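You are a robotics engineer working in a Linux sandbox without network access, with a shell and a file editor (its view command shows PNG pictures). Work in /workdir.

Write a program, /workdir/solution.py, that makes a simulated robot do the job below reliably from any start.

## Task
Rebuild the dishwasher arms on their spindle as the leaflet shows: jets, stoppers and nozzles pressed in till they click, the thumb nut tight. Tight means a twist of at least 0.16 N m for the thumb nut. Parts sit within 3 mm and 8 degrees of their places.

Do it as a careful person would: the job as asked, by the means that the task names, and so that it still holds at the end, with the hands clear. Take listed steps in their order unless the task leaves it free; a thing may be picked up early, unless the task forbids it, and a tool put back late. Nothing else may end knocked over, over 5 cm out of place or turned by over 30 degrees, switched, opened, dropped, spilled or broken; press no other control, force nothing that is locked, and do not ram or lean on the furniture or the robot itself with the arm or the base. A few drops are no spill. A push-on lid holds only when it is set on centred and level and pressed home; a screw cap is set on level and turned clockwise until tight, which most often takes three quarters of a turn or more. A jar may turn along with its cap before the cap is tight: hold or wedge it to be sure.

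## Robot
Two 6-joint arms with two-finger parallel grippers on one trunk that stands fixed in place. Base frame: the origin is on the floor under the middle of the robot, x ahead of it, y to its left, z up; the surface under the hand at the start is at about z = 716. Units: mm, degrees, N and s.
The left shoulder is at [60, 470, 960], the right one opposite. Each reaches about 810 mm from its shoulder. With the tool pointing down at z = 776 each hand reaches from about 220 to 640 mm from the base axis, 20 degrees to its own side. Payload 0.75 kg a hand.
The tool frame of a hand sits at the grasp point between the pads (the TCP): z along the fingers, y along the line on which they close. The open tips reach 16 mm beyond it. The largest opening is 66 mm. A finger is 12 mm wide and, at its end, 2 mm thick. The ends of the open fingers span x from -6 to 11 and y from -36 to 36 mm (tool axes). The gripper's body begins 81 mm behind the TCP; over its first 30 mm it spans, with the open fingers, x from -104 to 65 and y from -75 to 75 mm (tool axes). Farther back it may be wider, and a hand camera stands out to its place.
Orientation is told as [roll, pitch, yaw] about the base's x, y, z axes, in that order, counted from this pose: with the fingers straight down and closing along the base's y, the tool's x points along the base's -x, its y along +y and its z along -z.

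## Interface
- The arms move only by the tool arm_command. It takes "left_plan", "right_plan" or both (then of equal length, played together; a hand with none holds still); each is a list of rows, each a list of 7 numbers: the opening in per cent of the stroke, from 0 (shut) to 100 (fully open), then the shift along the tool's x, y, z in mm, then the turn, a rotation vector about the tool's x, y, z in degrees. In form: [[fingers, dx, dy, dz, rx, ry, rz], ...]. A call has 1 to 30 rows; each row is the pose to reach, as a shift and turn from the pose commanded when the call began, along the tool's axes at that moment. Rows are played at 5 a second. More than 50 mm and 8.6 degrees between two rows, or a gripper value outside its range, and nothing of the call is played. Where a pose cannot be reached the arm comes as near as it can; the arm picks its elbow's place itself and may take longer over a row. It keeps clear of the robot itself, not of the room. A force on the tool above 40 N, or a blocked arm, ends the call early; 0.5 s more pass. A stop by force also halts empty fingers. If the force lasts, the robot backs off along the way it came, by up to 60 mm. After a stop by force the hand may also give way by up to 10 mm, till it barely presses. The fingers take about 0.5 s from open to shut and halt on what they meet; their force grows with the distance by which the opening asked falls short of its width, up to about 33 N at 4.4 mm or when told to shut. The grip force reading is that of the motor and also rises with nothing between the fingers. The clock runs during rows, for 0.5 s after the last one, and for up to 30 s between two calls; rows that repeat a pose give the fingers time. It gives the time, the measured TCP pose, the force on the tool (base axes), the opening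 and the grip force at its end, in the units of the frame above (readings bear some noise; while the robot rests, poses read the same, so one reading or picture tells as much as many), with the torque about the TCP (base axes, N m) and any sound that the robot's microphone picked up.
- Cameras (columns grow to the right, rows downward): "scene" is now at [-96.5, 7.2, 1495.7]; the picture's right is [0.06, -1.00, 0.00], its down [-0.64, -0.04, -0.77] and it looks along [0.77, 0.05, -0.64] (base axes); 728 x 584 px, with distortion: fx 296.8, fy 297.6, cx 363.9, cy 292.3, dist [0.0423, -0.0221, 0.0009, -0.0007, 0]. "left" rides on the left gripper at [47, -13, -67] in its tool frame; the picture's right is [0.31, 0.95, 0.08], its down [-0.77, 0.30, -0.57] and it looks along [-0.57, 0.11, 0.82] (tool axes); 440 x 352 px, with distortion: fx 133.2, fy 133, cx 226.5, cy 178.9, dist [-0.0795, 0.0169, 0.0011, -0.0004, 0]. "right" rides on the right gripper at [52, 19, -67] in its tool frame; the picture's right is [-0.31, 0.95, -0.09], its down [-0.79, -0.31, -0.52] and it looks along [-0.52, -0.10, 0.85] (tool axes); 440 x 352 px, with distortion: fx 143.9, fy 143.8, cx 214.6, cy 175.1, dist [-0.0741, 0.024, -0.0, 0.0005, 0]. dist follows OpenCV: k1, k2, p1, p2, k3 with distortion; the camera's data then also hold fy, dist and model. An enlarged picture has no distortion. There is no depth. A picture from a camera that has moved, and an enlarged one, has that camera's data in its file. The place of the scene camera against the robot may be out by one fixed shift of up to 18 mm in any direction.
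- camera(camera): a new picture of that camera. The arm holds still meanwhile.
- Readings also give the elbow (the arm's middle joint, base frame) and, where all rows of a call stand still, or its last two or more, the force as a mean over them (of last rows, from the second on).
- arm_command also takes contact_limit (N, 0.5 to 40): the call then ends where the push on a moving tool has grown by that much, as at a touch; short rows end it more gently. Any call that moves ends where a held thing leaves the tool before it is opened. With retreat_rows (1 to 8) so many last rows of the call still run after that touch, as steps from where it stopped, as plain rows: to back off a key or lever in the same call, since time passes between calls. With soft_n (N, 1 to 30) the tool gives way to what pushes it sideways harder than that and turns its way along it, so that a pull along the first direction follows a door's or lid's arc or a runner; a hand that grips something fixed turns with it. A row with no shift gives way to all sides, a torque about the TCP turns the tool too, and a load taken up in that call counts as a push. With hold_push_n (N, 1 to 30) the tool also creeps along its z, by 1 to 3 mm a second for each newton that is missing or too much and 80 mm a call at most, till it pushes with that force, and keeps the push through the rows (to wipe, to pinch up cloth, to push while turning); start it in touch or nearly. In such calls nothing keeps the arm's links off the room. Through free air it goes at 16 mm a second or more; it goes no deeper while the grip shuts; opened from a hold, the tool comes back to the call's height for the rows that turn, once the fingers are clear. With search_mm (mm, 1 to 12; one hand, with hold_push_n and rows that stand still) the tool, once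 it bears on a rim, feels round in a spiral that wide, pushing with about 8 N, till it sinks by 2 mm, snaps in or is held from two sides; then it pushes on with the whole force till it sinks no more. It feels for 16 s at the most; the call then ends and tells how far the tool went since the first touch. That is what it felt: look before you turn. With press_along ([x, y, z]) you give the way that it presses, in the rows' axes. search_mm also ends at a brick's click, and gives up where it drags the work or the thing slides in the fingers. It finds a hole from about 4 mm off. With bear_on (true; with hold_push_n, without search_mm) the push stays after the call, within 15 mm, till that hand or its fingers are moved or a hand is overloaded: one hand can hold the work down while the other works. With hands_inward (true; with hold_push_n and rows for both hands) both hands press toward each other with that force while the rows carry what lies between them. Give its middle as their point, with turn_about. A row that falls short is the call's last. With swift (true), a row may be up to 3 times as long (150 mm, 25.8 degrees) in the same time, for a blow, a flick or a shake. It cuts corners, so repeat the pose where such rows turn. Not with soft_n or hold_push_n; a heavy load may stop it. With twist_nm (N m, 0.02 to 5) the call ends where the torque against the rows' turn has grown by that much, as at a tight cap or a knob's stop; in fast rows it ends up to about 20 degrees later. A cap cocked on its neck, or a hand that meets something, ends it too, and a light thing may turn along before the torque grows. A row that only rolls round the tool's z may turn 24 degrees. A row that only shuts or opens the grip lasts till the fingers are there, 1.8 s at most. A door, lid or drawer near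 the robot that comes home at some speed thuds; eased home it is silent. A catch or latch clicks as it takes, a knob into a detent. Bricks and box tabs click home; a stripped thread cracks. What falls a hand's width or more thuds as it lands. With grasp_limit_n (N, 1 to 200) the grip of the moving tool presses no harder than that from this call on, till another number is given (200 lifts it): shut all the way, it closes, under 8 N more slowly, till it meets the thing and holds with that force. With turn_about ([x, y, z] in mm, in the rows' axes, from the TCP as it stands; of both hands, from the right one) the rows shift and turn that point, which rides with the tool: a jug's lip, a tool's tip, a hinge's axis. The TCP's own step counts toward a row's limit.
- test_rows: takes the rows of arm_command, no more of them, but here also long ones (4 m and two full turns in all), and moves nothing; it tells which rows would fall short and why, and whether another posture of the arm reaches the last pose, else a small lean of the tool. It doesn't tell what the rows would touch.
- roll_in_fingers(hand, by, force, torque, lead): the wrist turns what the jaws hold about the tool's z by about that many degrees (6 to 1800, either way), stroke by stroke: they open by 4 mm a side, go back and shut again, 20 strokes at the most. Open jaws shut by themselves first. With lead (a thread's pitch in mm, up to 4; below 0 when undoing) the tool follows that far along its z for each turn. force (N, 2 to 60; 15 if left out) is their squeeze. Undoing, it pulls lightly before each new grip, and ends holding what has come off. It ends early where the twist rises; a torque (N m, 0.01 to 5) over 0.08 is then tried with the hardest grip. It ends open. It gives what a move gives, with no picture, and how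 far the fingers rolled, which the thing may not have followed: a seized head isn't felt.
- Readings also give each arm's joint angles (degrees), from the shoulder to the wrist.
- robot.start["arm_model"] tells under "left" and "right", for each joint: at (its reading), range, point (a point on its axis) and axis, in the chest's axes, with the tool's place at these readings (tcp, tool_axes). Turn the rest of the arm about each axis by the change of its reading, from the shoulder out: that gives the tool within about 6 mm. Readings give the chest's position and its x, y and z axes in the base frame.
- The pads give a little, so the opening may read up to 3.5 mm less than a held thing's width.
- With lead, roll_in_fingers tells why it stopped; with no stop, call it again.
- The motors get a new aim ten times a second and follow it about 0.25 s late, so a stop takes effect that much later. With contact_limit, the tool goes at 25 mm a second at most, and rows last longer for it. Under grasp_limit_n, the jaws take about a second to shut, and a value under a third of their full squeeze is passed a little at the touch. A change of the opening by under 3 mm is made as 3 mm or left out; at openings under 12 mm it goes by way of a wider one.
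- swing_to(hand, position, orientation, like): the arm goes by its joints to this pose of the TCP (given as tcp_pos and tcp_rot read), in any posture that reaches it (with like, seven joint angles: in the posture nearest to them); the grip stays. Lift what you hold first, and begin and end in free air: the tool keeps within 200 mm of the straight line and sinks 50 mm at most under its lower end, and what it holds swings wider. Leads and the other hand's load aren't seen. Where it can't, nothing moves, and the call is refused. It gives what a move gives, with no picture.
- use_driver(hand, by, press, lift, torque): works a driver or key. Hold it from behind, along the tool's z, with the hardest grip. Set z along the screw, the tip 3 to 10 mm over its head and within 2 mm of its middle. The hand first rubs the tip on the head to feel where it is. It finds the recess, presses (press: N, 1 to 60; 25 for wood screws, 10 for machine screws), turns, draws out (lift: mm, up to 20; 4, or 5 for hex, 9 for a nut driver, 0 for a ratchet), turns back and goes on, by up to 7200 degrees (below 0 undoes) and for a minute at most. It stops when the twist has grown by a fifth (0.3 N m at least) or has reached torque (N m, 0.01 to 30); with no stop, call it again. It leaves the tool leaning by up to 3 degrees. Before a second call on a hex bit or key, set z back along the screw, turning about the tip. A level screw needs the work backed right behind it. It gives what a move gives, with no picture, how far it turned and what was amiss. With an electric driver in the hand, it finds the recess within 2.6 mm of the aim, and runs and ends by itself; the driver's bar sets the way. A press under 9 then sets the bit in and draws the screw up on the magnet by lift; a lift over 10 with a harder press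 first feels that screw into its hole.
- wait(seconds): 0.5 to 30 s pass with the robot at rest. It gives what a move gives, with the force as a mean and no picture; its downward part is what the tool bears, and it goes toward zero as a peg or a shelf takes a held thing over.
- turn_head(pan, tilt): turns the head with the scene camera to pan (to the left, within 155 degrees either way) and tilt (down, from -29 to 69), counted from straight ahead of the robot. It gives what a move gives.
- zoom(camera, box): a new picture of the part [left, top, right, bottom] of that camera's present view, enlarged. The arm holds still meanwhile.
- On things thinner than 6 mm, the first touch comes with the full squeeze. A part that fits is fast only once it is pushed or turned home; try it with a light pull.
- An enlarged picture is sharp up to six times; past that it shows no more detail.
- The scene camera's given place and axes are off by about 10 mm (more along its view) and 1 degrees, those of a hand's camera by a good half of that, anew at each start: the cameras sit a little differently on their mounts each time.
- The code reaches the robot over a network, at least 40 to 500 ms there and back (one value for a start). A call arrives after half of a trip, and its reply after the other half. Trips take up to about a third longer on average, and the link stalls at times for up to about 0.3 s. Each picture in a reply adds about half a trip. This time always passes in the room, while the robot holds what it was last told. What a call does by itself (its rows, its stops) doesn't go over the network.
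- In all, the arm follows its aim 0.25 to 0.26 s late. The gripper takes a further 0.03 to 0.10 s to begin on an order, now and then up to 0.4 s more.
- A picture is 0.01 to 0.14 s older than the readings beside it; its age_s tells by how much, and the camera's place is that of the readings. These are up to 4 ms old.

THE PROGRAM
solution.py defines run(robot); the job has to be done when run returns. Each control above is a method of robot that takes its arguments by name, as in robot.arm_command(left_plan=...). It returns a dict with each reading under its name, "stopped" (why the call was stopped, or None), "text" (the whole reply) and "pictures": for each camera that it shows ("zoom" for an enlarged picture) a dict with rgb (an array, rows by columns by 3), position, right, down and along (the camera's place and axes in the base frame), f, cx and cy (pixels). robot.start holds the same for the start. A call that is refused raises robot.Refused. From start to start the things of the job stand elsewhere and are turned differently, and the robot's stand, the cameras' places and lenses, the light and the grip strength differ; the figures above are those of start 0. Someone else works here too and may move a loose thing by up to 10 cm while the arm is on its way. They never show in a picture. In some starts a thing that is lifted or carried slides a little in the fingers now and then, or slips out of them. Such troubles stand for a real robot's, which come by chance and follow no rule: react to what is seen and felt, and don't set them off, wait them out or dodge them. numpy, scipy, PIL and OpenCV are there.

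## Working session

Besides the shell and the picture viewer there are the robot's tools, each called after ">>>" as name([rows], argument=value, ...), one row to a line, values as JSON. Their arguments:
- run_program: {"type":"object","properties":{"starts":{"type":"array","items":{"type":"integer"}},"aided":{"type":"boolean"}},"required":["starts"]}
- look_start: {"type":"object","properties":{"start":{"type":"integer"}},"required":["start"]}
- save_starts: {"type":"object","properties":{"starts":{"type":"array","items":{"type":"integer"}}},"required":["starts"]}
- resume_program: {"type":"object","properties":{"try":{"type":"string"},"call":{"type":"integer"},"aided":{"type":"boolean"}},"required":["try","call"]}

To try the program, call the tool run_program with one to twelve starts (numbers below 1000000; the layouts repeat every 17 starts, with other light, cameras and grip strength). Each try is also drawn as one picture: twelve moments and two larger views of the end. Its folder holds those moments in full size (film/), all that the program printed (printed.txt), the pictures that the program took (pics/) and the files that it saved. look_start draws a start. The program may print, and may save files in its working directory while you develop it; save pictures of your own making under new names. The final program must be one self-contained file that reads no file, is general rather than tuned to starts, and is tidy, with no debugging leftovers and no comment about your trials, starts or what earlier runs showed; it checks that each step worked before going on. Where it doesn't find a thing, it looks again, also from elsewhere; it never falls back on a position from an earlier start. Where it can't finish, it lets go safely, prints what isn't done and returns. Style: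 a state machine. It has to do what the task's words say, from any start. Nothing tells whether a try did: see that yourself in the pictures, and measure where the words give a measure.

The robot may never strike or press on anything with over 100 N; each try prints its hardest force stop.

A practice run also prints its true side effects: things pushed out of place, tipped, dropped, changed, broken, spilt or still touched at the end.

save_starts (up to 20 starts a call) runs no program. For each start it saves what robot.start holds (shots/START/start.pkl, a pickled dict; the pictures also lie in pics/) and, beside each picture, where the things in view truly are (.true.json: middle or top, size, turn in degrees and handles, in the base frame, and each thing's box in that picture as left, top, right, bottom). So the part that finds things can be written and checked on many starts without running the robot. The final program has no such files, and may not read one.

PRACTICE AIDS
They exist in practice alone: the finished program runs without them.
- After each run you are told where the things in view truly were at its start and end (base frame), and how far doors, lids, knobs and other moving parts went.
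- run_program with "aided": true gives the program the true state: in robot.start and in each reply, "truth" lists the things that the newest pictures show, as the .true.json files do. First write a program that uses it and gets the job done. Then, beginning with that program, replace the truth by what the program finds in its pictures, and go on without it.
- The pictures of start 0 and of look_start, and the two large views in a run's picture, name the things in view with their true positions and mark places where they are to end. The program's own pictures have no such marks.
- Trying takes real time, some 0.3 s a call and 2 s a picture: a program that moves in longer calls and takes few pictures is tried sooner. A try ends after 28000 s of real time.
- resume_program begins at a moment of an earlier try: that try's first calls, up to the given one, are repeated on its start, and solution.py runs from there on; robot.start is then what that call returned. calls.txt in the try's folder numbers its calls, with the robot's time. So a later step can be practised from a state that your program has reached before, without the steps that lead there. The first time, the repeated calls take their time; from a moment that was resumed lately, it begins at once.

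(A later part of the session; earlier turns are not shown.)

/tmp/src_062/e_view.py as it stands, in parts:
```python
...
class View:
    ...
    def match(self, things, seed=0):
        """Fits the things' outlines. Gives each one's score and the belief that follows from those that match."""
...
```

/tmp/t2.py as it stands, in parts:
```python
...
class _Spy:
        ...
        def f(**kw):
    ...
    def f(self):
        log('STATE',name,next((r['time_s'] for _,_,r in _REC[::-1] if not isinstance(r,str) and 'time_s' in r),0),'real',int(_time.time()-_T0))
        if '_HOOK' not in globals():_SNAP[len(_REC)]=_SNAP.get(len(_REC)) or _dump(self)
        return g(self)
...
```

```bash
cd /workdir && cat src/k_job.py
```

```text
# ---------------------------------------------------------------- the job

SHAFT_TOP, STUD_TOP = 105, 113
RELAY_COST, DRAWING_COST = 4, 29        # a plan that costs more may be worth a detour
ALIGNED, ASKEW = .7 * DEG, 20 * DEG     # how far the arms may be turned at the end, and before
TIPPING = {WASH_ARM: 2.5 * DEG, RINSE_ARM: 4.5 * DEG}     # on the spindle, under a push
LOOKOUTS = np.array(list(itertools.product((280, 460, 640), (-520, -330, -140, 50, 240), [0])))
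ELBOW_ROOM = 90                         # a spray arm that is farther from a part is not in a hand's way
MOST_TROUBLES, MOST_VISITS = 12, 45     # for one part


class State(Enum):
    PREPARE = auto()        # getting ready
    CALIBRATE = auto()
    CHOOSE = auto()         # getting the next part
    DRAW_NEAR = auto()
    UNCOVER = auto()
    FETCH = auto()
    PASS_ON = auto()
    CLEAR_RACK = auto()     # drawing plugs that sit tight in their rack
    SHIFT_RACK = auto()
    STEADY_RACK = auto()
    LEAVE_RACK = auto()
    RETURN_RACK = auto()
    THREAD = auto()         # fitting the part
    INSERT = auto()
    PRESS = auto()
    POKE = auto()
    ALIGN = auto()
    SCREW = auto()
    TIGHTEN = auto()
    RECOVER = auto()        # after a trouble
    BACK_OFF = auto()
    FREE_HANDS = auto()
    SEARCH = auto()
    PEER = auto()
    INSPECT = auto()
    FINISH = auto()         # the end
    DONE = auto()


class Job:
    """The state machine. Each state is a method that gives the next state; any trouble leads to RECOVER."""

    def __init__(self, robot):
        self.robot = robot
        self.bench = bench = Bench(robot)
        self.hands = self.puller, self.helper = Hand(bench, 'right'), Hand(bench, 'left')
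        self.seats = [Seat(WASHER, bench.spindle, (0, 0, 35)),
                      Seat(WASH_ARM, bench.spindle, (0, 0, 41)),
                      *[Seat(JET, bench.wash_arm, (x, 0, 10)) for x in JET_HOLES],
                      *[Seat(STOPPER, bench.wash_arm, (x, 0, 10)) for x in STOPPER_HOLES],
                      Seat(BUSH, bench.spindle, (0, 0, 67)),
                      Seat(RINSE_ARM, bench.spindle, (0, 0, 83)),
                      *[Seat(NOZZLE, bench.rinse_arm, (x, 0, 6)) for x in NOZZLE_HOLES],
                      Seat(NUT, bench.spindle, (0, 0, 103))]
        self.fitted = {}        # seat: thing
        self.tight = set()      # (rack, kind of plug) that don't part by themselves
        self.homes = {}         # rack that was shifted: its first pose, and the web between its stoppers' holes
        self.visits = Counter()     # of each state, since the last part was fitted
        self.twists = []
        self.seat = self.thing = self.origin = self.plan = self.failed = self.trouble = None
        self.state = State.PREPARE

    def run(self):
        while self.state is not State.DONE:
            self.visits[self.state] += 1
            try:
                self.state = getattr(self, self.state.name.lower())()
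            except (Trouble, self.robot.Refused) as trouble:
                self.failed, self.trouble, self.state = self.state, str(trouble), State.RECOVER
            if self.visits[self.state] > MOST_VISITS:
                self.state = State.FINISH

    def open_seats(self):
        """The empty seats of the leaflet's present step."""
        seats = [seat for seat in self.seats if seat not in self.fitted]
        return [seat for seat in seats if seat.kind is seats[0].kind]

    def loose(self, kind):
        return [thing for thing in self.bench.all_of(kind) if thing not in self.fitted.values()]

    def fitted_arms(self):
        return [thing for thing in self.fitted.values() if thing.kind in ARMS]

    def idle(self):
        return [hand for hand in self.hands if not hand.anchor]

    def prepare(self):
        """Takes the hands out of the view and finds the things."""
        for hand in self.hands:
            hand.swing(hand.home)
        self.bench.aim_head()
        self.bench.survey()
        return State.CALIBRATE

    def calibrate(self):
        """Has each hand learn its errors from a few looks at the nearest rack."""
        spots, relief = [rack.pose()[:3, 3] for rack in self.bench.all_of(RACK)], Relief(self.bench)
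        for hand in self.hands if spots else ():
            spot = min(spots, key=lambda spot: length(spot - hand.shoulder()))
            hand.doubt()
            for height, lean, swing, opening in (130, 10, 0, 60), (100, 0, 0, 50), (70, 20, 35, 35), (60, 0, -35, 45):
                hand.opening = opening
                pose = pinching(spot + UP * height, hand.outward(spot) + swing * DEG, lean * DEG)
                pose = shifted(pose, turn(UP * hand.outward(spot))[:, 0] * (60 - height))
                if relief.crowding(pose, gripper_skin(STROKE)) == 0:
                    travel(hand, pose)
                    view = hand.view()
                    view.absorb(list(hand.fingers.values()))
                    view.lock_on(self.bench.known())
            park(hand)
        return State.CHOOSE

    def choose(self):
        """Picks the next part in the leaflet's order, or what has to be done before it."""
        seats = self.open_seats()
        kind = seats[0].kind if seats else None
        if any(thing.doubts for thing in self.bench.known()):
            return State.INSPECT
        if self.homes and kind not in PLUGS and self.visits[State.RETURN_RACK] < 3:
            return State.RETURN_RACK
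        if kind in (NUT, None):
            for hand in self.hands:
                park(hand)
            self.bench.check_arms()
        loose = self.loose(kind)
        stuck = [thing for thing in loose if (thing.parent, kind) in self.tight]
        skewed = self.skewed(ALIGNED if kind in (NUT, None) else ASKEW) and self.visits[State.ALIGN] < 12
        if self.helper.anchor and (skewed or not stuck):
            return State.LEAVE_RACK
        if skewed:
            return State.ALIGN
        if not seats:
            return State.FINISH
        if not loose or not self.bench.spindle.found:
            self.trouble = f'no {(SPINDLE if loose else kind).name} is in sight'
            return State.PEER if self.visits[State.SEARCH] else State.FREE_HANDS
        for seat, thing in itertools.product(seats, loose):
            if thing.parent is seat.holder and abs(thing.local[0, 3] - seat.place[0]) < 5:      # it is in there already
                self.seat, self.thing = seat, thing
                return State.POKE if kind in PLUGS else State.TIGHTEN if kind is NUT else self.tick_off()
        self.thing = min(stuck or loose, key=lambda thing: thing.pose()[1, 3])
        if stuck and not self.helper.anchor:
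            return State.CLEAR_RACK
        return self.plan_carry()

    def plan_carry(self):
        """Plans to take the part to an empty seat or, where that is awkward, to a spot from which it is easy."""
        kind, relief, failures = self.thing.kind, Relief(self.bench, self.thing), self.visits[State.RECOVER]
        self.seat = min(self.open_seats(), key=lambda seat: apply(seat.holder.pose(), seat.place)[1])
        self.origin = start = self.thing.pose()
        hands, spot = self.idle(), frame(relief.free_spot(*(hand.shoulder() for hand in self.hands)))
        goals = spun(kind, self.seat.holder.pose() @ frame(self.seat.place))
        fitting = axial_grips if kind is NUT else grips
        if start[2, 2] < .9:
            self.plan, self.seat = righting(hands, kind, start, spot[:3, 3], relief), None
        else:
            self.plan = best_plan(hands, kind, start, varied(fitting(kind, start), failures), goals, relief)
        log('PLAN', kind.name, self.seat.place if self.seat else (0, 0), round(self.plan.cost, 1), self.plan.hand and (self.plan.hand.name, round(lean_of(start @ self.plan.hold) / DEG)))
        if self.seat and self.plan.cost > RELAY_COST and kind not in ARMS:
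            first = best_plan(hands, kind, start, varied(grips(kind, start), failures), spun(kind, spot), relief)
            second = best_plan(self.hands, kind, spot, fitting(kind, spot), goals, relief)
            if first.cost + second.cost + RELAY_COST <= self.plan.cost:
                self.plan, self.seat = first, None
                log('RELAY', round(first.cost, 1), round(second.cost, 1), first.hand.name, round(lean_of(start @ first.hold) / DEG), spot[:2, 3])
        if self.plan.cost > DRAWING_COST and kind in ARMS and self.visits[State.DRAW_NEAR] < 4:
            drawing = drawing_near(hands, kind, start, goals, relief)
            log('PLAN draw', round(drawing.cost, 1), drawing.hand and (drawing.goal - start)[:2, 3])
            if drawing.cost < self.plan.cost:
                self.plan = drawing
                return State.DRAW_NEAR
        return State.FETCH if self.plan.hand else State.UNCOVER

    def draw_near(self):
        """Slides a spray arm that lies far out to where its hub is within reach."""
        shove(self.plan.hand, self.thing, self.plan.hold, steps_along(self.thing.pose(), self.plan.goal))
        return State.CHOOSE

    def uncover(self):
        """Turns the nearest of the fitted spray arms away from a part that no hand gets at."""
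        spots = {arm: apply(inverse(arm.pose()), self.thing.pose()[:3, 3])[:2] for arm in self.fitted_arms()}
        gaps = {arm: length(np.maximum(np.abs(spot) - arm.kind.solids[0].high[:2], 0)) for arm, spot in spots.items()}
        log('RES uncover', {arm.kind.name: (spots[arm].round(), round(gaps[arm])) for arm in gaps})
        if min(gaps.values(), default=np.inf) > ELBOW_ROOM or self.visits[State.UNCOVER] % 5 == 0:
            raise Trouble(f'there is no way to grip the {self.thing.kind.name}')
        arm = min(gaps, key=gaps.get)
        sweep(self.idle(), arm, np.copysign(WIDEST_SWEEP, -spots[arm].prod()))
        return self.plan_carry()

    def delivery(self):
        """The state that deals with the held part."""
        if not self.seat:
            return State.PASS_ON
        return State.INSERT if self.seat.kind in PLUGS else State.SCREW if self.seat.kind is NUT else State.THREAD

    def fetch(self):
        """Picks the part up. A plug that brings its rack along is set down again."""
        hand, thing, rack, seat = self.plan.hand, self.thing, self.thing.parent, self.thing.local
        park(hand.other())
        pick(hand, thing, self.plan.hold)
        if rack:
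            if self.helper.anchor:
                self.helper.move(self.helper.pose(), push=20)
            if not (creeps_free if self.helper.anchor else comes_free)(hand, rack, seat):
                self.tight.add((rack, thing.kind))
                self.set_rack_down(hand, rack, seat)
                return State.CHOOSE
            rack.level(spread(1, 0, 0, 1))
        rise(hand, 25)
        return self.delivery()

    def set_rack_down(self, hand, rack, seat):
        plug = hand.held
        pose = plug.pose() @ inverse(seat)
        rack.put(None, flat(*pose[:2, 3], 0, yaw_of(pose)), spread(4, 0, 0, 4))
        hand.reset_trim()
        sink(hand, rack.pose() @ seat, 4)
        insist(release(hand, rack, seat, spread(.5, 1, 1)))

    def plugs_in(self, rack, kind):
        return [thing for thing in self.bench.all_of(kind) if thing.parent is rack]

    def plan_aside(self, plugs):
        """Plans to stand one of the plugs from a rack on the bench, out of the way. Tells whether there is one."""
        for plug in plugs:
            relief, start = Relief(self.bench, plug), plug.pose()
            goals = [goal for siding in SIDINGS for goal in spun(plug.kind, frame(relief.free_spot(siding)))]
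            self.plan = best_plan(self.hands, plug.kind, start, grips(plug.kind, start), goals, relief)
            log('RES clear', plug.kind.name, round(self.plan.cost, 1), self.plan.hand and self.plan.goal[:2, 3])
            if self.plan.hand and (plug.parent, plug.kind) not in self.tight:
                self.thing, self.seat = plug, None
                return True
        return False

    def clear_rack(self):
        """Gets a rack ready to be steadied by one stopper. Its loose plugs are stood aside, lest they be shaken out."""
        rack = self.thing.parent
        relief, plugs = Relief(self.bench, rack), self.plugs_in(rack, self.thing.kind)
        if self.plan_aside(self.plugs_in(rack, NOZZLE)):
            return State.FETCH
        if station_cost(self.puller, self.helper, rack, rack.pose(), plugs, relief) == np.inf:
            return State.SHIFT_RACK
        anchor = steadying(self.helper, rack, rack.pose(), relief)[1]
        spare = [stopper for stopper in self.plugs_in(rack, STOPPER) if stopper is not anchor]
        return State.FETCH if self.plan_aside(spare) else State.STEADY_RACK

    def steady_rack(self):
        """Has one hand keep a rack down by a stopper, so that the other can draw the tight plugs."""
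        rack, helper = self.thing.parent, self.helper
        _, anchor, hold = steadying(helper, rack, rack.pose(), Relief(self.bench, rack))
        park(self.puller)
        grasp(helper, anchor, hold)
        helper.anchor = anchor
        helper.move(helper.pose(), push=20)
        rack.unsettle(2)
        sight(helper, rack)
        return State.CHOOSE

    def shift_rack(self):
        """Takes a rack by a tight plug to where both hands get at it."""
        plug, rack, seat = self.thing, self.thing.parent, self.thing.local
        relief, around = Relief(self.bench, rack), Relief(self.bench, plug)
        choices = [(weakness, [grip]) for weakness, alike in grips(plug.kind, plug.pose()) for grip in alike]
        plans = (best_plan(self.hands, plug.kind, plug.pose(), choices, [station @ seat], around)
                 for station in stations(self.puller, self.helper, rack, self.plugs_in(rack, plug.kind), relief))
        plan = next((plan for plan in plans if plan.hand), None)
        if not plan:
            raise Trouble('there is no room to work on the rack')
        web = np.mean([stopper.local[:3, 3] for stopper in self.plugs_in(rack, STOPPER)], 0) * AHEAD
        self.homes.setdefault(rack, (rack.pose(), web))
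        park(plan.hand.other())
        pick(plan.hand, plug, plan.hold)
        way = ways(rack.pose(), plan.goal @ inverse(seat), relief)[0]
        rise(plan.hand, 4)
        slide(plan.hand, way, seat @ inverse(plug.offset()), 5)
        self.set_rack_down(plan.hand, rack, seat)
        return State.CHOOSE

    def leave_rack(self):
        """Lets go of the stopper by which a rack was steadied."""
        park(self.puller)
        let_go(self.helper)
        rise(self.helper, 25)
        park(self.helper)
        return State.CHOOSE

    def pass_on(self):
        """Sets the part down on a free spot."""
        hand, thing = self.plan.hand, self.thing
        with suppress(Lost):
            bring(hand, lambda: self.plan.goal, 0)
        sink(hand, self.plan.goal, 2)
        place = thing.kind.resting(LEVEL @ thing.kind.spot(thing.pose()), self.plan.goal[:3, :3])
        insist(release(hand, None, place, spread(2, 0, 0, 4)))
        return State.CHOOSE

    def seated(self):
        """The part's pose on its holder when it is in its seat."""
        return flat(*self.seat.place, yaw_of(inverse(self.seat.holder.pose()) @ self.plan.goal))

    def tick_off(self):
        self.fitted[self.seat] = self.thing
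        self.visits.clear()
        return State.CHOOSE

    def thread(self):
        """Lowers the part over the spindle."""
        hand, spindle, local = self.plan.hand, self.seat.holder, self.seated()
        bring(hand, lambda: spindle.pose() @ local, STUD_TOP - 3 - local[2, 3])
        centre(hand, lambda: spindle.pose() @ local, SHAFT_TOP + 2.3 - local[2, 3])
        rub_in(hand, spindle.pose() @ local, SHAFT_TOP - local[2, 3])
        if all(sink(hand, spindle.pose() @ local, push) > 3 for push in (8, 15)):
            raise Trouble(f'the {self.thing.kind.name} is stuck on the spindle')
        insist(release(hand, spindle, local, spread(.5, .5, .3, 3)))
        return self.tick_off()

    def tipping(self):
        """How the arm gives way on the spindle when the seat is pushed down."""
        return turn(LEFT * np.sign(self.seat.place[0]) * TIPPING[self.seat.holder.kind])

    def tilted(self):
        """The plug's pose in its seat, leaning as the arm will."""
        return self.seat.holder.pose() @ frame(self.seat.place, self.tipping() @ self.seated()[:3, :3])

    def insert(self):
        """Sets the plug into its hole."""
        bring(self.plan.hand, self.tilted, STEM, self.seat.holder)
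        centre(self.plan.hand, self.tilted, STEM)
        return State.PRESS

    def push_home(self, target, point):
        """Pushes the plug ever harder with a point of the tool, till it clicks. Gives how far it stands out."""
        hand, plug, arm = self.plan.hand, self.thing, self.seat.holder
        level, across, out = arm.offset(), arm.pose()[:3, 1], STEM
        arm.put(arm.parent, level @ frame(axes=self.tipping()), spread(.5, 1, 1, 2))
        hand.heard = ''
        for pushes in (4, 5, 8, 12), (16, 20, 24, 28, 31):
            for push in itertools.takewhile(lambda _: not hand.heard, pushes):
                target = shifted(target, UP * (apply(hand.pose(), point) - apply(target, point)))
                hand.lower(target, point, np.outer(across, across) / 2, push=push)
            arm.loosen(spread(0, 0, .7, 1))
            plug.loosen(spread(.3, 1.5, 1))
            sight(hand)
            out = clearance(plug, arm, frame(self.seat.place))
            log('   push', push, hand.force, apply(inverse(arm.pose() @ frame(self.seat.place)), plug.pose()[:3, 3]).round(1), (arm.pose()[2, :2] / DEG).round(1), (plug.pose()[2, :2] / DEG).round(1))
            if hand.heard or out > STEM - 2:
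                break
        arm.level(spread(.3, .2, .3, 2))
        log('RES pressed', push, round(out, 1), hand.heard)
        return 0 if hand.heard else out

    def press(self):
        """Pushes the held plug home. One that is in its hole but doesn't click is left for the fingertips."""
        hand, plug = self.plan.hand, self.thing
        out = self.push_home(self.tilted() @ inverse(plug.offset()), plug.offset()[:3, 3])
        if out > STEM - 2:
            raise Trouble(f'the {plug.kind.name} does not enter its hole')
        release(hand, self.seat.holder, shifted(self.seated(), UP * max(out, 0)), spread(.3, .5, .5))
        return self.tick_off() if hand.heard else State.POKE

    def poke(self):
        """Pushes a plug that stands in its hole home with the shut fingers."""
        plug = self.thing
        holds = [pinching(UP * plug.kind.height, bearing, lean * DEG) @ frame(PINCH - TIP)
                 for bearing in BEARINGS for lean in (10, 20, 30, 40)]
        _, hand, hold, _ = self.plan = easiest(self.idle(), [plug.pose()], holds, 0, Relief(self.bench, plug))
        park(hand.other())
        hand.opening = 0
        approach(hand, lambda: plug.pose() @ hold, TIP, plug)
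        out = self.push_home(plug.pose() @ hold, TIP)
        rise(hand, 40)
        sight(hand, plug)
        if out > 1:
            raise Trouble(f'the {plug.kind.name} does not click')
        return self.tick_off()

    def screw(self):
        """Sets the nut on its stud and starts it on the thread, which a light pull proves."""
        hand, nut, spindle = self.plan.hand, self.thing, self.seat.holder
        yaw = yaw_of(wound_back(hand, self.plan.goal @ inverse(nut.offset())) @ nut.offset())

        def on_stud():
            return flat(*apply(spindle.pose(), UP * STUD_TOP), yaw)

        bring(hand, on_stud, 3)
        centre(hand, on_stud, 4)
        sink(hand, on_stud(), 2)
        with suppress(Halted):
            twirl(hand, self.twists, push=4)
        rise(hand, 10)
        nut.unsettle(3)
        sight(hand, nut)
        log('RES nut pulled', round(nut.pose()[2, 3], 1), hand.force)
        if nut.pose()[2, 3] > STUD_TOP + 4:
            raise Trouble('the thumb nut does not take the thread')
        release(hand, spindle, frame(UP * STUD_TOP), spread(.5, 2, 1))
        return State.TIGHTEN

    def tighten(self):
        """Gives the nut another stroke, or as much of one as makes it tight."""
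        hand, nut, spindle = self.plan.hand, self.thing, self.seat.holder
        height = nut.offset()[2, 3]
        pick(hand, nut, inverse(nut.pose()) @ wound_back(hand, axial_grip(NUT, shifted(nut.pose(), UP), 0)))
        twist = twirl(hand, self.twists, push=3 * (height > STUD_TOP - 2))
        release(hand, spindle, frame(UP * (height - PITCH * HALF_STROKE / np.pi)), spread(.5, 1, 1))
        log('RES nut at', nut.offset()[:3, 3])
        if twist < TIGHT or nut.offset()[2, 3] > SHAFT_TOP + 3.5:
            return State.TIGHTEN
        return self.tick_off()

    def return_rack(self):
        """Slides an emptied rack back toward where it stood, with the fingers in the stoppers' holes."""
        rack, (home, web) = next(iter(self.homes.items()))
        holds = [pinching(web + UP * pinch_height(RACK.grip[0], lean * DEG), bearing, lean * DEG)
                 for bearing in (0, np.pi) for lean in (0, 15)]
        hand, hold, way = homeward(self.hands, rack.pose(), home, holds, Relief(self.bench, rack))
        shove(hand, rack, hold, way)
        miss = gap(rack.pose(), home)
        log('RES rack back', (miss / MM_AND_DEGREES).round(1))
        if length(miss[:3]) < 33 and length(miss[3:]) < 12 * DEG:
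            del self.homes[rack]
        return State.CHOOSE

    def skewed(self, limit):
        """The spray arms that are turned from the spindle's plate by more than the limit, and how far."""
        skews = {arm: wrapped(yaw_of(arm.offset()), np.pi) for arm in self.fitted_arms()}
        return {arm: skew for arm, skew in skews.items() if abs(skew) > limit}

    def align(self):
        """Turns the spray arm that is most out of line toward its place."""
        arm, skew = max(self.skewed(0).items(), key=lambda item: abs(item[1]))
        log('RES skew', arm.kind.name, round(skew / DEG, 1))
        sweep(self.hands, arm, np.clip(-skew, -WIDEST_SWEEP, WIDEST_SWEEP))
        return State.CHOOSE

    def recover(self):
        """Takes stock after a step has failed."""
        for hand in self.hands:
            hand.wait(.5)
            hand.goal = hand.chain.angles(hand.aim)
        for arm in self.bench.wash_arm, self.bench.rinse_arm:
            if arm.parent is self.bench.spindle:
                arm.level(spread(.3, .2, .3, 4))
        carrying = any(hand.grips() for hand in self.hands)
        if carrying and self.failed in (State.THREAD, State.INSERT, State.PRESS, State.SCREW):
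            return State.BACK_OFF
        return State.FREE_HANDS

    def back_off(self):
        """Lifts the part clear to try again. Every third time, or if it has slid, it is set down for a new grip."""
        hand, thing, kind = self.plan.hand, self.thing, self.thing.kind
        clear = STUD_TOP if self.seat.holder is self.bench.spindle else self.seat.holder.pose()[2, 3] + 20
        rise(hand, max(clear - thing.pose()[2, 3], 0) + 20)
        thing.unsettle(3)
        slid = sight(hand, thing) or length((self.plan.hold @ thing.offset())[:3, 3]) > 8
        if slid or self.visits[State.BACK_OFF] % 3 == 0:
            self.seat = None
        relief = Relief(self.bench, thing)
        spot = relief.free_spot(*(hand.shoulder() for hand in self.hands))
        places = [self.origin] if kind in ARMS else [frame(spot), kind.resting(spot + UP * 3, thing.pose()[:3, :3])]
        holds, opening = [inverse(thing.offset())], kind.width + SPARE_OPENING
        for seat, place in [(self.seat, self.plan.goal)] * bool(self.seat) + [(None, place) for place in places]:
            with suppress(Trouble):
                self.plan, self.seat = easiest([hand], spun(kind, place), holds, opening, relief), seat
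                return self.delivery()
        raise Trouble(f'the {kind.name} sits askew in the fingers')

    def free_hands(self):
        """Takes the hands out of the way; one that steadies a rack goes last."""
        for hand in sorted(self.hands, key=lambda hand: bool(hand.anchor)):
            withdraw(hand)
        return State.SEARCH if self.visits[State.RECOVER] < MOST_TROUBLES else State.FINISH

    def search(self):
        """Looks the bench over. Every third time, the hands' errors and which plugs sit tight are learnt anew."""
        self.bench.survey(self.open_seats())
        if self.visits[State.SEARCH] % 3:
            return State.CHOOSE
        self.tight.clear()
        return State.CALIBRATE

    def peer(self):
        """Looks for what is missing with a hand's camera, each time farther from where it was last."""
        last = next(thing for thing in self.bench.things if not thing.found).pose()[:3, 3]
        racks, count = [rack.pose()[:3, 3] for rack in self.bench.all_of(RACK)], self.visits[State.PEER] - 1
        spots = sorted([*racks, *LOOKOUTS], key=lambda spot: length(spot - last))
        view = peer_at(self.hands, spots[count % len(spots)], 130, (0, 20, 40) if count < len(spots) else (25, 40))
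        self.bench.find([view], self.open_seats())
        return State.CHOOSE

    def inspect(self):
        """Makes sure how a fallen part lies, with a hand's camera and the scene camera together."""
        bench = self.bench
        thing = next(thing for thing in bench.known() if thing.doubts)
        spot, others, thing.doubts = thing.kind.spot(thing.pose()), thing.doubts, []
        far = bench.view_of(spot + thing.kind.corners)
        views = [far] * int(far.absorb([thing]).get(thing, 0) >= MATCH)
        thing.found = False
        views.append(peer_at(self.hands, spot, 70, (0, 20, 40)))
        thing = bench.choose(bench.ways_to_lie(thing.kind, [spot, *others]), views, FAIR_MATCH)
        log('RES inspected', thing and (thing.kind.name, thing.pose()[:3, 3], thing.pose()[:3, 2]))
        return State.CHOOSE

    def finish(self):
        """Takes the hands clear and tells what is left to do."""
        for hand in self.hands:
            with suppress(Trouble, self.robot.Refused):
                withdraw(hand)
        unfitted = Counter(seat.kind.name for seat in self.seats if seat not in self.fitted)
        undone = [f'{count} x {name} not fitted' for name, count in unfitted.items()]
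        undone += [f'the {arm.kind.name} is not in line' for arm in self.skewed(2 * ALIGNED)]
        undone += ['a rack is not back in its place'] * len(self.homes)
        if undone:
            print(f'Not done: {", ".join(undone)}. Last trouble: {self.trouble}.')
        else:
            print('The spray arms are rebuilt.')
        return State.DONE


def run(robot):
    Job(robot).run()
```

```bash
cd /workdir && cat src/h_hand.py; ls; ls runs 2>/dev/null | tail -30
```

```text
# ---------------------------------------------------------------- arms and hands

JOINT_AXES = np.array([UP, LEFT, LEFT, AHEAD, LEFT, AHEAD])
TOOL_AXES = turn(LEFT * np.pi / 2)
LINK_WEIGHTS = np.array([0, 8, 7, 0, 1, 7.5])                   # N
USUAL_POSTURE = np.array([0, -25, 50, 0, 65, 0]) * DEG
USUAL_TORQUES = np.array([0, 8, 3, 0, 0, 0])                    # N m
JOINT_DOUBTS = np.array([[2, 2.5, 2.5, 3.5, 3, 3],              # degrees
                         [0, .2, .3, .7, .7, 0],                # degrees per N m
                         [1.5, 1.5, 1.5, 1.5, 1.5, 1.5]])       # degrees per radian
HAND_PLAY = spread(.7, .7, .3, .3)
STROKE = 66
PINCH = np.array([2.5, 0, 11])                                  # where the fingers hold a thing
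TIP = np.array([6.5, 0, 16])                                    # where shut, leaning fingers push
EYE = np.array([50, 0, -67])                                    # about where the hand's camera is
LEAST_BEND, EASY_BEND = 22 * DEG, 48 * DEG                      # of the elbow
FOLDING = np.array([[0, -.5, -.05, 0, .55, 0],                  # the turns that bend the elbow: the shoulder's part,
                    [0, -.5, 1, 0, -.5, 0]])                    # and the whole
SAG = np.array([2, 0, 3.5])                                     # how far inward and under its aim a sinking arm rests
GIVE = np.array([.2, .2, .16, .5, .5, 0]) * DEG / 1000          # of each joint, per N mm
MOST_TRIM = np.array([10, 10, 18, 2, 2, 2]) * MM_AND_DEGREES
PARKED = np.array([260, 0, 70])                                 # from the shoulder


class Chain:
    """An ideal arm with waist, shoulder, elbow, forearm roll, wrist bend and spin; at zero angles it points ahead."""

    def __init__(self, model, chest):
        joints = np.array([model['point'][1], model['point'][3], model['point'][5], model['tcp']]) + chest
        self.shoulder = joints[0]
        self.upper, self.fore, self.hand = np.linalg.norm(np.diff(joints, axis=0), axis=1)

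    def forward(self, angles):
        """The tool's pose, the places of the joints and of the tool, and the joints' axes."""
        places, axes, rotation = [self.shoulder], [], np.eye(3)
        for angle, axis, link in zip(angles, JOINT_AXES, (0, self.upper, self.fore, 0, 0, self.hand)):
            rotation = rotation @ turn(axis * angle)
            axes.append(rotation @ axis)
            places.append(places[-1] + rotation[:, 0] * link)
        return frame(places[-1], rotation @ TOOL_AXES), np.array(places), np.array(axes)

    def pose(self, angles):
        return self.forward(angles)[0]

    def to_wrist(self, pose):
        return pose[:3, 3] - pose[:3, 2] * self.hand - self.shoulder

    def angles(self, pose, least_bend=0.0):
        wrist = self.to_wrist(pose)
        cosine = (wrist @ wrist - self.upper ** 2 - self.fore ** 2) / (2 * self.upper * self.fore)
        elbow = np.arccos(np.clip(cosine, -1, np.cos(least_bend)))
        crook = np.arctan2(self.fore * np.sin(elbow), self.upper + self.fore * np.cos(elbow))
        waist, shoulder = heading(wrist), -np.arcsin(unit(wrist)[2]) - crook
        rest = (turn(UP * waist) @ turn(LEFT * (shoulder + elbow))).T @ pose[:3, :3] @ TOOL_AXES.T
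        down = np.copysign(1, -rest[2, 0])
        roll, spin = np.arctan2(down * rest[1, 0], -down * rest[2, 0]), np.arctan2(down * rest[0, 1], down * rest[0, 2])
        return np.array([waist, shoulder, elbow, roll, down * np.arccos(np.clip(rest[0, 0], -1, 1)), spin])

    def error_terms(self, angles):
        """What each joint's error grows with: nothing, the weight that it bears, and its angle."""
        _, places, axes = self.forward(angles)
        middles = (places[:-1] + places[1:]) / 2
        torques = [-LINK_WEIGHTS[j:] @ np.cross(axes[j], middles[j:] - places[j])[:, 2] / 1000 for j in range(6)]
        return np.array([np.ones(6), torques - USUAL_TORQUES, angles - USUAL_POSTURE])


class Hand(Link):
    """A gripper. Its pose is the true one on the bench: that of the readings, put right by what its camera has seen."""

    def __init__(self, bench, name):
        belief, start = bench.belief, bench.robot.start
        super().__init__(belief, Link(belief, bench.base), frame(), HAND_PLAY)
        self.bench, self.robot, self.name = bench, bench.robot, name
        self.chain = Chain(start['arm_model'][name], start['chest position'])
        self.side = np.sign(self.chain.shoulder[1])
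        self.home = self.chain.angles(frame(self.chain.shoulder + PARKED, FINGERS_DOWN))
        self.errors = belief.add(JOINT_DOUBTS.ravel())
        self.fingers = {side: Thing(belief, kind, self) for side, kind in FINGERS.items()}
        bench.hands.append(self)
        bench.fingers += self.fingers.values()
        self.angles, self.opening, self.heard = USUAL_POSTURE, STROKE, ''
        self.read(start)
        self.aim, self.goal, self.trim = self.reading, self.angles, np.zeros(6)
        self.held = self.anchor = None
        self.lens = start['pictures'][name]
        self.camera = Link(belief, self, inverse(self.reading) @ camera_pose(self.lens))
        self.doubt()

    def doubt(self):
        """Forgets what has been learnt of the arm's errors."""
        for span, deviations in ((self.parent.span, spread(2, 2, .3, .1)), (self.errors, JOINT_DOUBTS.ravel()),
                                 (self.camera.span, spread(4, 5, .6, .6))):
            self.belief.loosen(span, deviations, keep=0)

    def read(self, reply):
        axes = Rotation.from_euler('xyz', reply[self.name + '_tcp_rot'], degrees=True).as_matrix() @ FINGERS_DOWN
        self.note_pose(frame(reply[self.name + '_tcp_pos'], axes))
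        self.width, self.joints = reply[self.name + '_gripper_width'], reply[self.name + '_joint angles']
        self.force = np.array(reply[self.name + '_wrist_force'])
        self.twist = reply[self.name + '_ft_torque'] @ -axes[:, 2]
        self.heard += reply.get('heard') or ''
        for side, finger in self.fingers.items():
            finger.local, finger.found = frame(LEFT * side * self.width / 2), True
        return reply

    def note_pose(self, reading):
        angles = self.chain.angles(reading)
        keep = np.exp(-length(angles - self.angles) / (30 * DEG))
        self.belief.loosen(self.span, HAND_PLAY * np.sqrt(1 - keep ** 2), keep)
        self.reading, self.angles, self.terms = reading, angles, self.chain.error_terms(angles)

    def joint_errors(self, terms):
        return (self.belief.mean[self.errors].reshape(terms.shape) * terms).sum(0) * DEG

    def offset(self):
        return nudged(self.chain.forward(self.angles + self.joint_errors(self.terms))[0], self.step())

    def motion(self):
        motion, base = super().motion(), self.parent.pose()
        _, places, axes = self.chain.forward(self.angles + self.joint_errors(self.terms))
        joints = twists(apply(base, places[:-1]), axes @ base[:3, :3].T)
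        motion[:, self.errors] = np.hstack([joints * term for term in self.terms])
        return motion

    def angles_for(self, target):
        """The angles that would be read with the tool truly at the target."""
        angles = true = self.chain.angles(nudged(inverse(self.parent.pose()) @ target, -self.step()), LEAST_BEND)
        for _ in range(2):
            angles = true - self.joint_errors(self.chain.error_terms(angles))
        return angles

    def grips(self):
        return bool(self.held) and not self.opening and self.width > 3

    def load(self):
        return self.held.kind.weight if self.held else 0

    def drag(self, angles):
        """How far the joints of a rising arm trail their aims: the more, the more weight the shoulder bears."""
        torque = (self.chain.error_terms(angles)[1] + USUAL_TORQUES)[1] + .55 * self.load()
        return np.array([0, .6 + .28 * torque, .65 + 1.5 * max(1 - angles[2] / EASY_BEND, 0), 0, -.4, 0]) * DEG

    def line(self, first, last):
        """Postures from one to another along a straight line, with the tool turning as the joints would turn it."""
        start, end = (self.chain.pose(angles)[:3, 3] for angles in (first, last))
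        count = int(max(length(end - start) / 38, length(last - first) / (20 * DEG))) + 1
        steps = zip(np.linspace(start, end, count + 1)[1:], np.linspace(first, last, count + 1)[1:])
        return [self.chain.angles(frame(point, self.chain.pose(angles)[:3, :3])) for point, angles in steps]

    def play(self, poses, **options):
        for first in range(0, len(poses), 20):
            part = poses[first:first + 20]
            rows = [np.r_[100 * self.opening / STROKE, step[:3, 3], turn_vector(step[:3, :3]) / DEG].tolist()
                    for step in inverse(self.aim) @ part]
            reply = self.read(self.robot.arm_command(**{self.name + '_plan': rows}, **options))
            self.aim = part[-1]
            self.heed(reply)
        return reply

    def heed(self, reply):
        if reply['stopped']:
            for hand in self.bench.hands:
                hand.read(reply)
                hand.aim, hand.goal = hand.reading, hand.angles
            raise (Halted if 'force' in reply['stopped'] else Trouble)(f'the {self.name} arm {reply["stopped"]}')

    def wait(self, seconds):
        with suppress(Halted):
            self.heed(self.read(self.robot.wait(seconds=seconds)))

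    def follow(self, postures, stride, **options):
        poses = []
        for first, last in zip([self.chain.angles(self.aim), *postures], postures):
            step = gap(self.chain.pose(last), self.chain.pose(first))
            count = int(max(length(step[:3]) / stride, length(step[3:]) / (7 * DEG))) + 1
            poses += map(self.chain.pose, np.linspace(first, last, count + 1)[1:])
        return self.play(poses, **options)

    def move(self, target, stride=10, lifting=0.0, push=0.0, **options):
        """Goes straight to a pose, allowing for this share of a rising arm's drag and for a downward push (N)."""
        first, self.goal = self.goal, self.angles_for(target)
        _, places, axes = self.chain.forward(self.goal)
        load = GIVE * np.cross(axes, places[-1] - places[:-1])[:, 2] * push
        return self.follow(self.line(first, self.goal) - lifting * self.drag(self.goal) - load, stride, **options)

    def glide(self, target):
        """A short move that keeps to its height, whichever way the shoulder turns."""
        self.move(target, lifting=1 if self.angles_for(target)[1] < self.angles[1] else .15)

    def cross(self, over_here, over_there, target):
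        """Goes up, across and down. Near full reach, shoulder and elbow move in turn, lest friction stop the arm."""
        def bent(angles, bend, part=1):
            return angles + max(bend - angles[2], 0) * FOLDING[part]

        def rising(*postures):
            return [angles - self.drag(angles) for angles in postures]

        down = self.angles_for(target)
        up = bent(self.angles_for(over_here), min(self.angles[2] - 2 * DEG, EASY_BEND))
        across = bent(self.angles_for(over_there), min(down[2] - 2 * DEG, EASY_BEND))
        if up[2] < EASY_BEND - DEG:
            self.follow(rising(self.angles, bent(up, EASY_BEND, 0)), 12)
            postures = [self.angles, self.angles, bent(up, EASY_BEND), bent(up, EASY_BEND)]
        else:
            postures = rising(*self.line(self.goal, up))
        postures += rising(*self.line(bent(up, EASY_BEND), bent(across, EASY_BEND)))
        if across[2] < EASY_BEND - DEG:
            self.follow(postures + rising(bent(across, EASY_BEND, 0)), 30)
            postures = [self.angles, self.angles, across]
        self.goal = down
        self.follow(postures + self.line(across, down), 40)

    def flip(self, over_here, over_there, target):
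        """Goes up, across and down, where the wrist is bent upward at one end of the way."""
        self.move(over_here, 25, lifting=1)
        across = self.angles_for(over_there)
        self.swing(across - self.drag(across))
        self.move(target, 25)

    def reset_trim(self):
        self.trim = np.r_[turn(UP * self.angles[0]) @ SAG + UP * self.load(), 0, 0, 0]

    def lower(self, target, point, gain, by_wrist=True, push=0.0, **options):
        """One stage of a descent. Gives how far a point of the tool misses its mark, and allows for that from now on.

        Small sideways misses are best made up for by the wrist, which has the least friction.
        """
        self.move(nudged(target, self.trim), push=push, **options)
        miss = apply(self.pose(), point) - apply(target, point)
        shift = -np.dot(gain, miss)
        swivel = by_wrist * np.cross(target[:3, 2], shift * (1, 1, 0)) / self.chain.hand
        self.trim = np.clip(self.trim + np.r_[shift, swivel], -MOST_TRIM, MOST_TRIM)
        return miss

    def open_to(self, opening, **options):
        self.opening = min(opening, STROKE)
        return self.play([self.aim] * 2, **options)

    def shut(self, hard=True):
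        """Closes gently till the fingers meet something, then squeezes."""
        self.open_to(0, grasp_limit_n=6)
        if hard:
            self.open_to(0, grasp_limit_n=200)

    def swing(self, angles):
        """Goes to a posture by the joints; after that the aim is known exactly."""
        pose = self.chain.pose(angles)
        rotation = Rotation.from_matrix(pose[:3, :3] @ FINGERS_DOWN).as_euler('xyz', degrees=True)
        joints = self.joints + np.insert((angles - self.angles) / DEG * np.where(JOINT_AXES[:, 1], 1, -self.side), 2, 0)
        reply = self.read(self.robot.swing_to(hand=self.name, position=pose[:3, 3].tolist(),
                                              orientation=rotation.tolist(), like=joints.tolist()))
        self.aim, self.goal = pose, angles
        self.heed(reply)

    def view(self, field=.9):
        """An enlarged picture about the fingertips; field is the tangent of half its width."""
        size = np.array(self.lens['rgb'].shape[1::-1])
        seen = apply(inverse(self.camera.offset()), PINCH + UP * 15)
        half = size / 2 * min(2 * field * self.lens['f'] / size[0], .9)
        middle = seen[:2] / seen[2] * self.lens['f'] + (self.lens['cx'], self.lens['cy'])
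        picture = enlarged(self.robot, self.name, size, middle, half)
        self.note_pose(camera_pose(picture) @ inverse(self.camera.local))
        return View(picture, self.camera, self.bench.things + self.bench.fingers)

    def other(self):
        return next(hand for hand in self.bench.hands if hand is not self)

    def shoulder(self):
        return apply(self.parent.pose(), self.chain.shoulder)

    def spare_reach(self, pose):
        return self.chain.upper + self.chain.fore - length(self.chain.to_wrist(inverse(self.parent.pose()) @ pose))

    def outward(self, point):
        return heading(point - self.shoulder())


def pinching(point, bearing, lean=0.0):
    """The tool's pose when it pinches at a point, with the fingers leaning toward a bearing and closing across it."""
    return frame(point, turn(UP * bearing) @ turn(-LEFT * lean) @ FINGERS_DOWN) @ frame(-PINCH)


__pycache__
dev
pics
runs
shots
solution.py
src
start0
059_start999985
060_start105
060_start140015
060_start512217
060_start7
061_start2040
061_start2041
061_start2042
061_start2043
061_start2044
061_start2045
061_start2046
061_start2047
061_start2048
061_start2049
061_start2050
061_start2051
062_start141421
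062_start2052
062_start2053
062_start2054
062_start2055
062_start2056
062_start2059
062_start271828
062_start31416
062_start57721
062_start693147
062_start915965
063_start141421
```

```bash
cd /workdir && sed -n '425,450p' runs/062_start141421/calls.txt | cut -c1-330; cat runs/063_start141421/printed.txt | cut -c1-700; ls runs/063_start141421 runs/063_start141421/*/ | head -40
```

```text
425 541.4 s zoom
426 542.6 s arm_command
427 542.7 s zoom
428 543.9 s arm_command
429 544.1 s zoom
430 545.2 s arm_command
431 545.4 s zoom
432 546.5 s arm_command
433 546.7 s zoom
434 547.9 s arm_command
435 548.7 s arm_command
436 549.6 s arm_command
437 550.5 s arm_command
438 550.8 s zoom
439 551.9 s arm_command
440 552.8 s arm_command
441 553.0 s zoom
442 554.7 s arm_command
443 555.6 s arm_command
444 556.9 s wait
445 558.0 s wait
446 559.4 s arm_command
447 560.7 s arm_command
448 563.8 s arm_command
449 564.7 s swing_to
450 565.8 s arm_command
start 554.7 [456.8, -294.9, 792.5] [1.6, -3.4, 18.8] [-1.4, 0.0, 3.7] [0.04, -0.16, 0.06] 16.5 [0.4, 1.4, 22.8]  None [('thrust w', [465.0, -159.0, 757.0], 0, 131.0), ('wash arm', [465.0, -160.0, 774.0], 3, 86.0), ('wash jet', [455.0, -295.0, 775.0], 3, -57.0)]
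open 555.6 [460.0, -293.6, 798.4] [1.5, -4.3, 18.6] [5.1, 1.3, 0.0] [-0.02, 0.14, 0.01] 28.5 [-2.2, 4.9, 3.7] stopped in row 1 (right hand): the force on the tool passed its limit at 145 N (the readin None [('thrust w', [465.0, -160.0, 757.0], 0, 125.0), ('wash arm', [465.0, -160.0, 773.0], 0, 91.0), ('wash jet', [468.0, -295.0, 782.0], 0, -52.0)]
pic None None None None None None None  None [('thrust w', [465.0, -160.0, 757.0], 0, 125.0), ('wash arm', [465.0, -160.0, 773.0], 0, 91.0), ('wash jet', [468.0, -295.0, 781.0], 0, -52.0)]
pic None None None None None None None  None [('thrust w', [465.0, -160.0, 757.0], 0, 125.0), ('wash arm', [465.0, -160.0, 773.0], 0, 91.0), ('wash jet', [468.0, -295.0, 781.0], 0, -52.0)]
runs/063_start141421:
calls.txt
film
film.png
pics
printed.txt
solution.py

runs/063_start141421/film/:
00_0s.png
01_33s.png
02_58s.png
03_87s.png
04_110s.png
05_142s.png
06_183s.png
07_232s.png
08_293s.png
09_364s.png
10_450s.png
11_556s.png

runs/063_start141421/pics/:
488_zoom.json
488_zoom.png
489_right.json
489_right.png
```

```bash
cd /workdir && cat src/c_kit.py; cat dev/at.py; cat dev/fin.py
```

```text
# ---------------------------------------------------------------- the kit and the gripper (mm)

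class Kind:
    """A sort of thing, with its origin in the middle of its foot.

    It is gripped between the heights grip, where it is width across, and comes to rest at one of the tilts.
    """

    def __init__(self, name, solids, width=0.0, grip=(0, 0), tilts=(0,), weight=0.0):
        self.name, self.solids, self.paint = name, solids, solids[0].paint
        self.width, self.grip, self.tilts, self.weight = width, grip, tilts, weight
        self.bodies = [solid for solid in solids if solid.corners is not None]
        self.corners = np.vstack([solid.corners for solid in self.bodies])
        self.height = self.corners[:, 2].max()

    def across(self, hold):
        """Its size between the fingers of a tool that has this pose on it."""
        if self in ARMS and abs(hold[0, 3]) > self.width:
            return 2 * self.solids[0].high[1]
        return self.height if abs(hold[2, 1]) > .7 else self.width

    def resting(self, spot, axes):
        """The pose with these axes in which it rests on a spot."""
        return frame(spot - np.r_[axes[:2, 2] * self.height / 2, (self.corners @ axes[2]).min()], axes)

    def spot(self, pose):
        """The spot on which it rests at a pose."""
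        return pose[:3, 3] - self.resting(np.zeros(3), pose[:3, :3])[:3, 3]

    def ways_to_rest(self, spot):
        in_an_arm = [frame(spot - UP * STEM)] * int(self in PLUGS and spot[2] > WASH_ARM.height)
        return in_an_arm + [self.resting(spot, turn(UP * yaw * DEG) @ turn(LEFT * tilt * DEG))
                            for tilt in self.tilts for yaw in range(0, 360, 30 if tilt % 180 else 360)]


STEM = 10


def plug_kind(name, paint, width, stem_width, *bore):
    head, stem = Step(paint, width, STEM, 22, (0, 1.5)), Step(paint, stem_width, 0, STEM, (1, 0))
    head.mate, stem.mate = stem, head
    return Kind(name, [head, stem, *bore], width, (STEM + 3, 22), (0, 90, 180) if bore else (0, 68, 90, 180))


def mirrored(*places):
    return [side * place for place in places for side in (-1, 1)]


JET_HOLES, STOPPER_HOLES, NOZZLE_HOLES = mirrored(55, 95, 135), mirrored(174), mirrored(75, 140)
RACK_SEATS = [(x, y, 16 - STEM) for x in (-45, 0, 45) for y in mirrored(22)]

SPINDLE = Kind('spindle', [Slab(NAVY, 109.5, 69.5, .3, 7.7), Disc(BRIGHT, 39.2, 7.6, 35), Post(BRIGHT, 13, 35, 105),
                           Disc(BRIGHT, 5.8, 35, 112.6)]
               + [Disc(BRIGHT, 8.9, 7.6, 12.4, x, y) for x in mirrored(43) for y in mirrored(24)])
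WASH_ARM = Kind('wash arm', [Block(BRIGHT, 379.7, 33.7, 0, 20), Disc(BRIGHT, 47.1, 0, 25.8), Hole(BRIGHT, 13.5, 25.8)]
                + [Hole(BRIGHT, 11.85, 20, x) for x in JET_HOLES] + [Hole(BRIGHT, 17.5, 20, x) for x in STOPPER_HOLES],
                48, (0, 26), weight=4.5)
RINSE_ARM = Kind('rinse arm', [Block(BRIGHT, 309.7, 19.7, 0, 16), Disc(BRIGHT, 35.4, 0, 19.9), Hole(BRIGHT, 13.4, 19.9)]
                 + [Hole(BRIGHT, 9.15, 16, x) for x in NOZZLE_HOLES], 36, (0, 20), weight=2)
RACK = Kind('rack', [Block(BRIGHT, 126, 80, 0, 16)], 28, (9, 16), weight=1.5)    # gripped between the stoppers' holes
JET = plug_kind('jet', BLUE, 18, 10, Hole(BRIGHT, 7, 22))
STOPPER = plug_kind('stopper', BLACK, 23, 16)
NOZZLE = plug_kind('nozzle', RED, 15, 8, Hole(BRIGHT, 4.2, 22))
WASHER = Kind('thrust washer', [Drum(YELLOW, 34, 0, 6, (.6, .6)), Hole(YELLOW, 13.3, 6)], 34, (0, 6), (0, 25, 60, 90))
BUSH = Kind('spacer bush', [Drum(BLACK, 24, 0, 16, (.5, .5)), Hole(BRIGHT, 13.3, 16)], 24, (2, 16), (0, 90))
NUT = Kind('thumb nut', [Drum(BRASS, 31.1, .6, 15.3, (.3, 1))], 31, (4, 16), (0, 90))
ARMS, PLUGS = (WASH_ARM, RINSE_ARM), (JET, STOPPER, NOZZLE)
LOOK_ALIKE = (JET,), (NOZZLE,), (STOPPER, BUSH), (WASHER, NUT)

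Seat = namedtuple('Seat', 'kind holder place')

BLADE = [(16.5, (-3, 8), (-.3, 2.3)), (-30, (-19, 17), (4, 22.5)), (-56, (-28, 15), (6.5, 30))]
KNUCKLE = [(-27, (0, 17), (4, 20)), (-35, (0, 22), (4.5, 21)), (-45, (0, 23), (5.5, 24)), (-58, (-20, 20), (7, 30))]
CARRIAGE = [(-50, (-26, 27), (6, 30)), (-76, (-21, 21), (7, 30))]
RAIL = [(-76, (-21, 21), (-77, 77)), (-98, (-38, 32), (-77, 77)), (-112, (-38, 32), (-77, 77))]
HAND_CAMERA = [(-67, (42, 62), (-30, 30)), (-82, (20, 70), (-30, 30)), (-96, (20, 62), (-30, 30))]
BRACKET = [(-93, (-104, -92), (-25, 25)), (-118, (-114, -40), (-25, 25)), (-140, (-80, -40), (-25, 25))]
DECK = np.array([(x, y, 845) for x in (0, 185) for y in mirrored(700)])    # the robot's own top, in the base frame
FINGERS = {side: Kind('finger', [Blade(BLADE, side), Hull(KNUCKLE, side)]) for side in (-1, 1)}


# at.py RUN:CALL... : the two pictures before a call and the one after (final-build runs)
import glob,re,sys
from PIL import Image,ImageDraw
ims=[]
for a in sys.argv[1:]:
    run,n=a.split(':');n=int(n);d=glob.glob('/workdir/runs/'+run.replace('_','_start'))[0]
    C=[l.split() for l in open(d+'/calls.txt') if l[0].isdigit()]
    Z=[int(c[0]) for c in C if c[3] in('zoom','camera')]
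    fs=sorted(glob.glob(d+'/pics/*.png'),key=lambda f:int(re.match(r'\d+',f.split('/')[-1])[0]))[3:]
    assert len(fs)==len(Z),(len(fs),len(Z))
    k=max(i for i,z in enumerate(Z) if z<=n)
    im=Image.open(fs[k]).convert('RGB').resize((330,264));ImageDraw.Draw(im).text((3,3),'%s %d'%(run,Z[k]),fill=(255,0,255));ims.append(im)
n=min(4,len(ims));M=Image.new('RGB',(330*n,264*-(-len(ims)//n)))
for i,im in enumerate(ims): M.paste(im,(i%n*330,i//n*264))
M.save('/workdir/pics/m.png')
# fin.py PREFIX: recoveries and montages of final-build runs
import glob,re,sys
from PIL import Image,ImageDraw
import numpy as np
def grid(ims,n,name):
    w,h=ims[0].size;M=Image.new('RGB',(w*n,h*-(-len(ims)//n)))
    for i,im in enumerate(ims): M.paste(im,(i%n*w,i//n*h))
    M.save('/workdir/pics/%s.png'%name)
def lab(im,t): ImageDraw.Draw(im).text((3,3),t,fill=(255,0,255));return im
E,L,R=[],[],[]
for d in sorted(glob.glob('/workdir/runs/%s_*'%sys.argv[1])):
    t=d.split('start')[-1]
    C=[l.split() for l in open(d+'/calls.txt') if l[0].isdigit()]
    rec=[C[i][0] for i in range(len(C)-1) if C[i][3]==C[i+1][3]=='wait']
    print(t,'recoveries at',rec,'pull waits',sum(c[3]=='wait' for c in C)-2*len(rec),[' '.join(c)[:90] for c in C if len(c)>4][:5])
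    fs=sorted(glob.glob(d+'/pics/*.png'),key=lambda f:int(re.match(r'\d+',f.split('/')[-1])[0]))
    im=Image.open(fs[-1]).convert('RGB'); w,h=im.size
    E.append(lab(im.crop((0,int(h*.17),w,int(h*.77))).resize((400,193)),t))
    L.append(lab(Image.open(fs[8]).convert('RGB').crop((60,0,668,300)).resize((400,197)),t))
    F=sorted(glob.glob(d+'/film/*.png'))
    a,b=(Image.open(f).convert('RGB') for f in (F[1],F[-1]))
    b=b.resize(a.size)
    R.append(lab(Image.blend(a,b,.5).resize((728,584)).crop((130,190,530,380)),t))
grid(E,3,'ends');grid(L,3,'leaf');grid(R,3,'racks')
```

```bash
cd /workdir && python3 - <<'E'
import glob,re
from PIL import Image
def pic(run,n):
    d=glob.glob('/workdir/runs/'+run)[0]
    C=[l.split() for l in open(d+'/calls.txt') if l[0].isdigit()]
    Z=[int(c[0]) for c in C if c[3] in('zoom','camera')]
    fs=sorted(glob.glob(d+'/pics/*.png'),key=lambda f:int(re.match(r'\d+',f.split('/')[-1])[0]))[3:]
    k=max(i for i,z in enumerate(Z) if z<=n)
    return Image.open(fs[k]).convert('RGB')
a=pic('062_start141421',441)
try:
    b=pic('052_start13',411)
except Exception as e:
    print(e); b=a
print(a.size)
M=Image.new('RGB',(a.size[0]*2*3//2,a.size[1]*3//2));M.paste(a.resize((a.size[0]*3//2,a.size[1]*3//2)),(0,0));M.paste(b.resize((a.size[0]*3//2,a.size[1]*3//2)),(a.size[0]*3//2,0));M.save('pics/m.png')
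E
```

```text
(440, 351)
```

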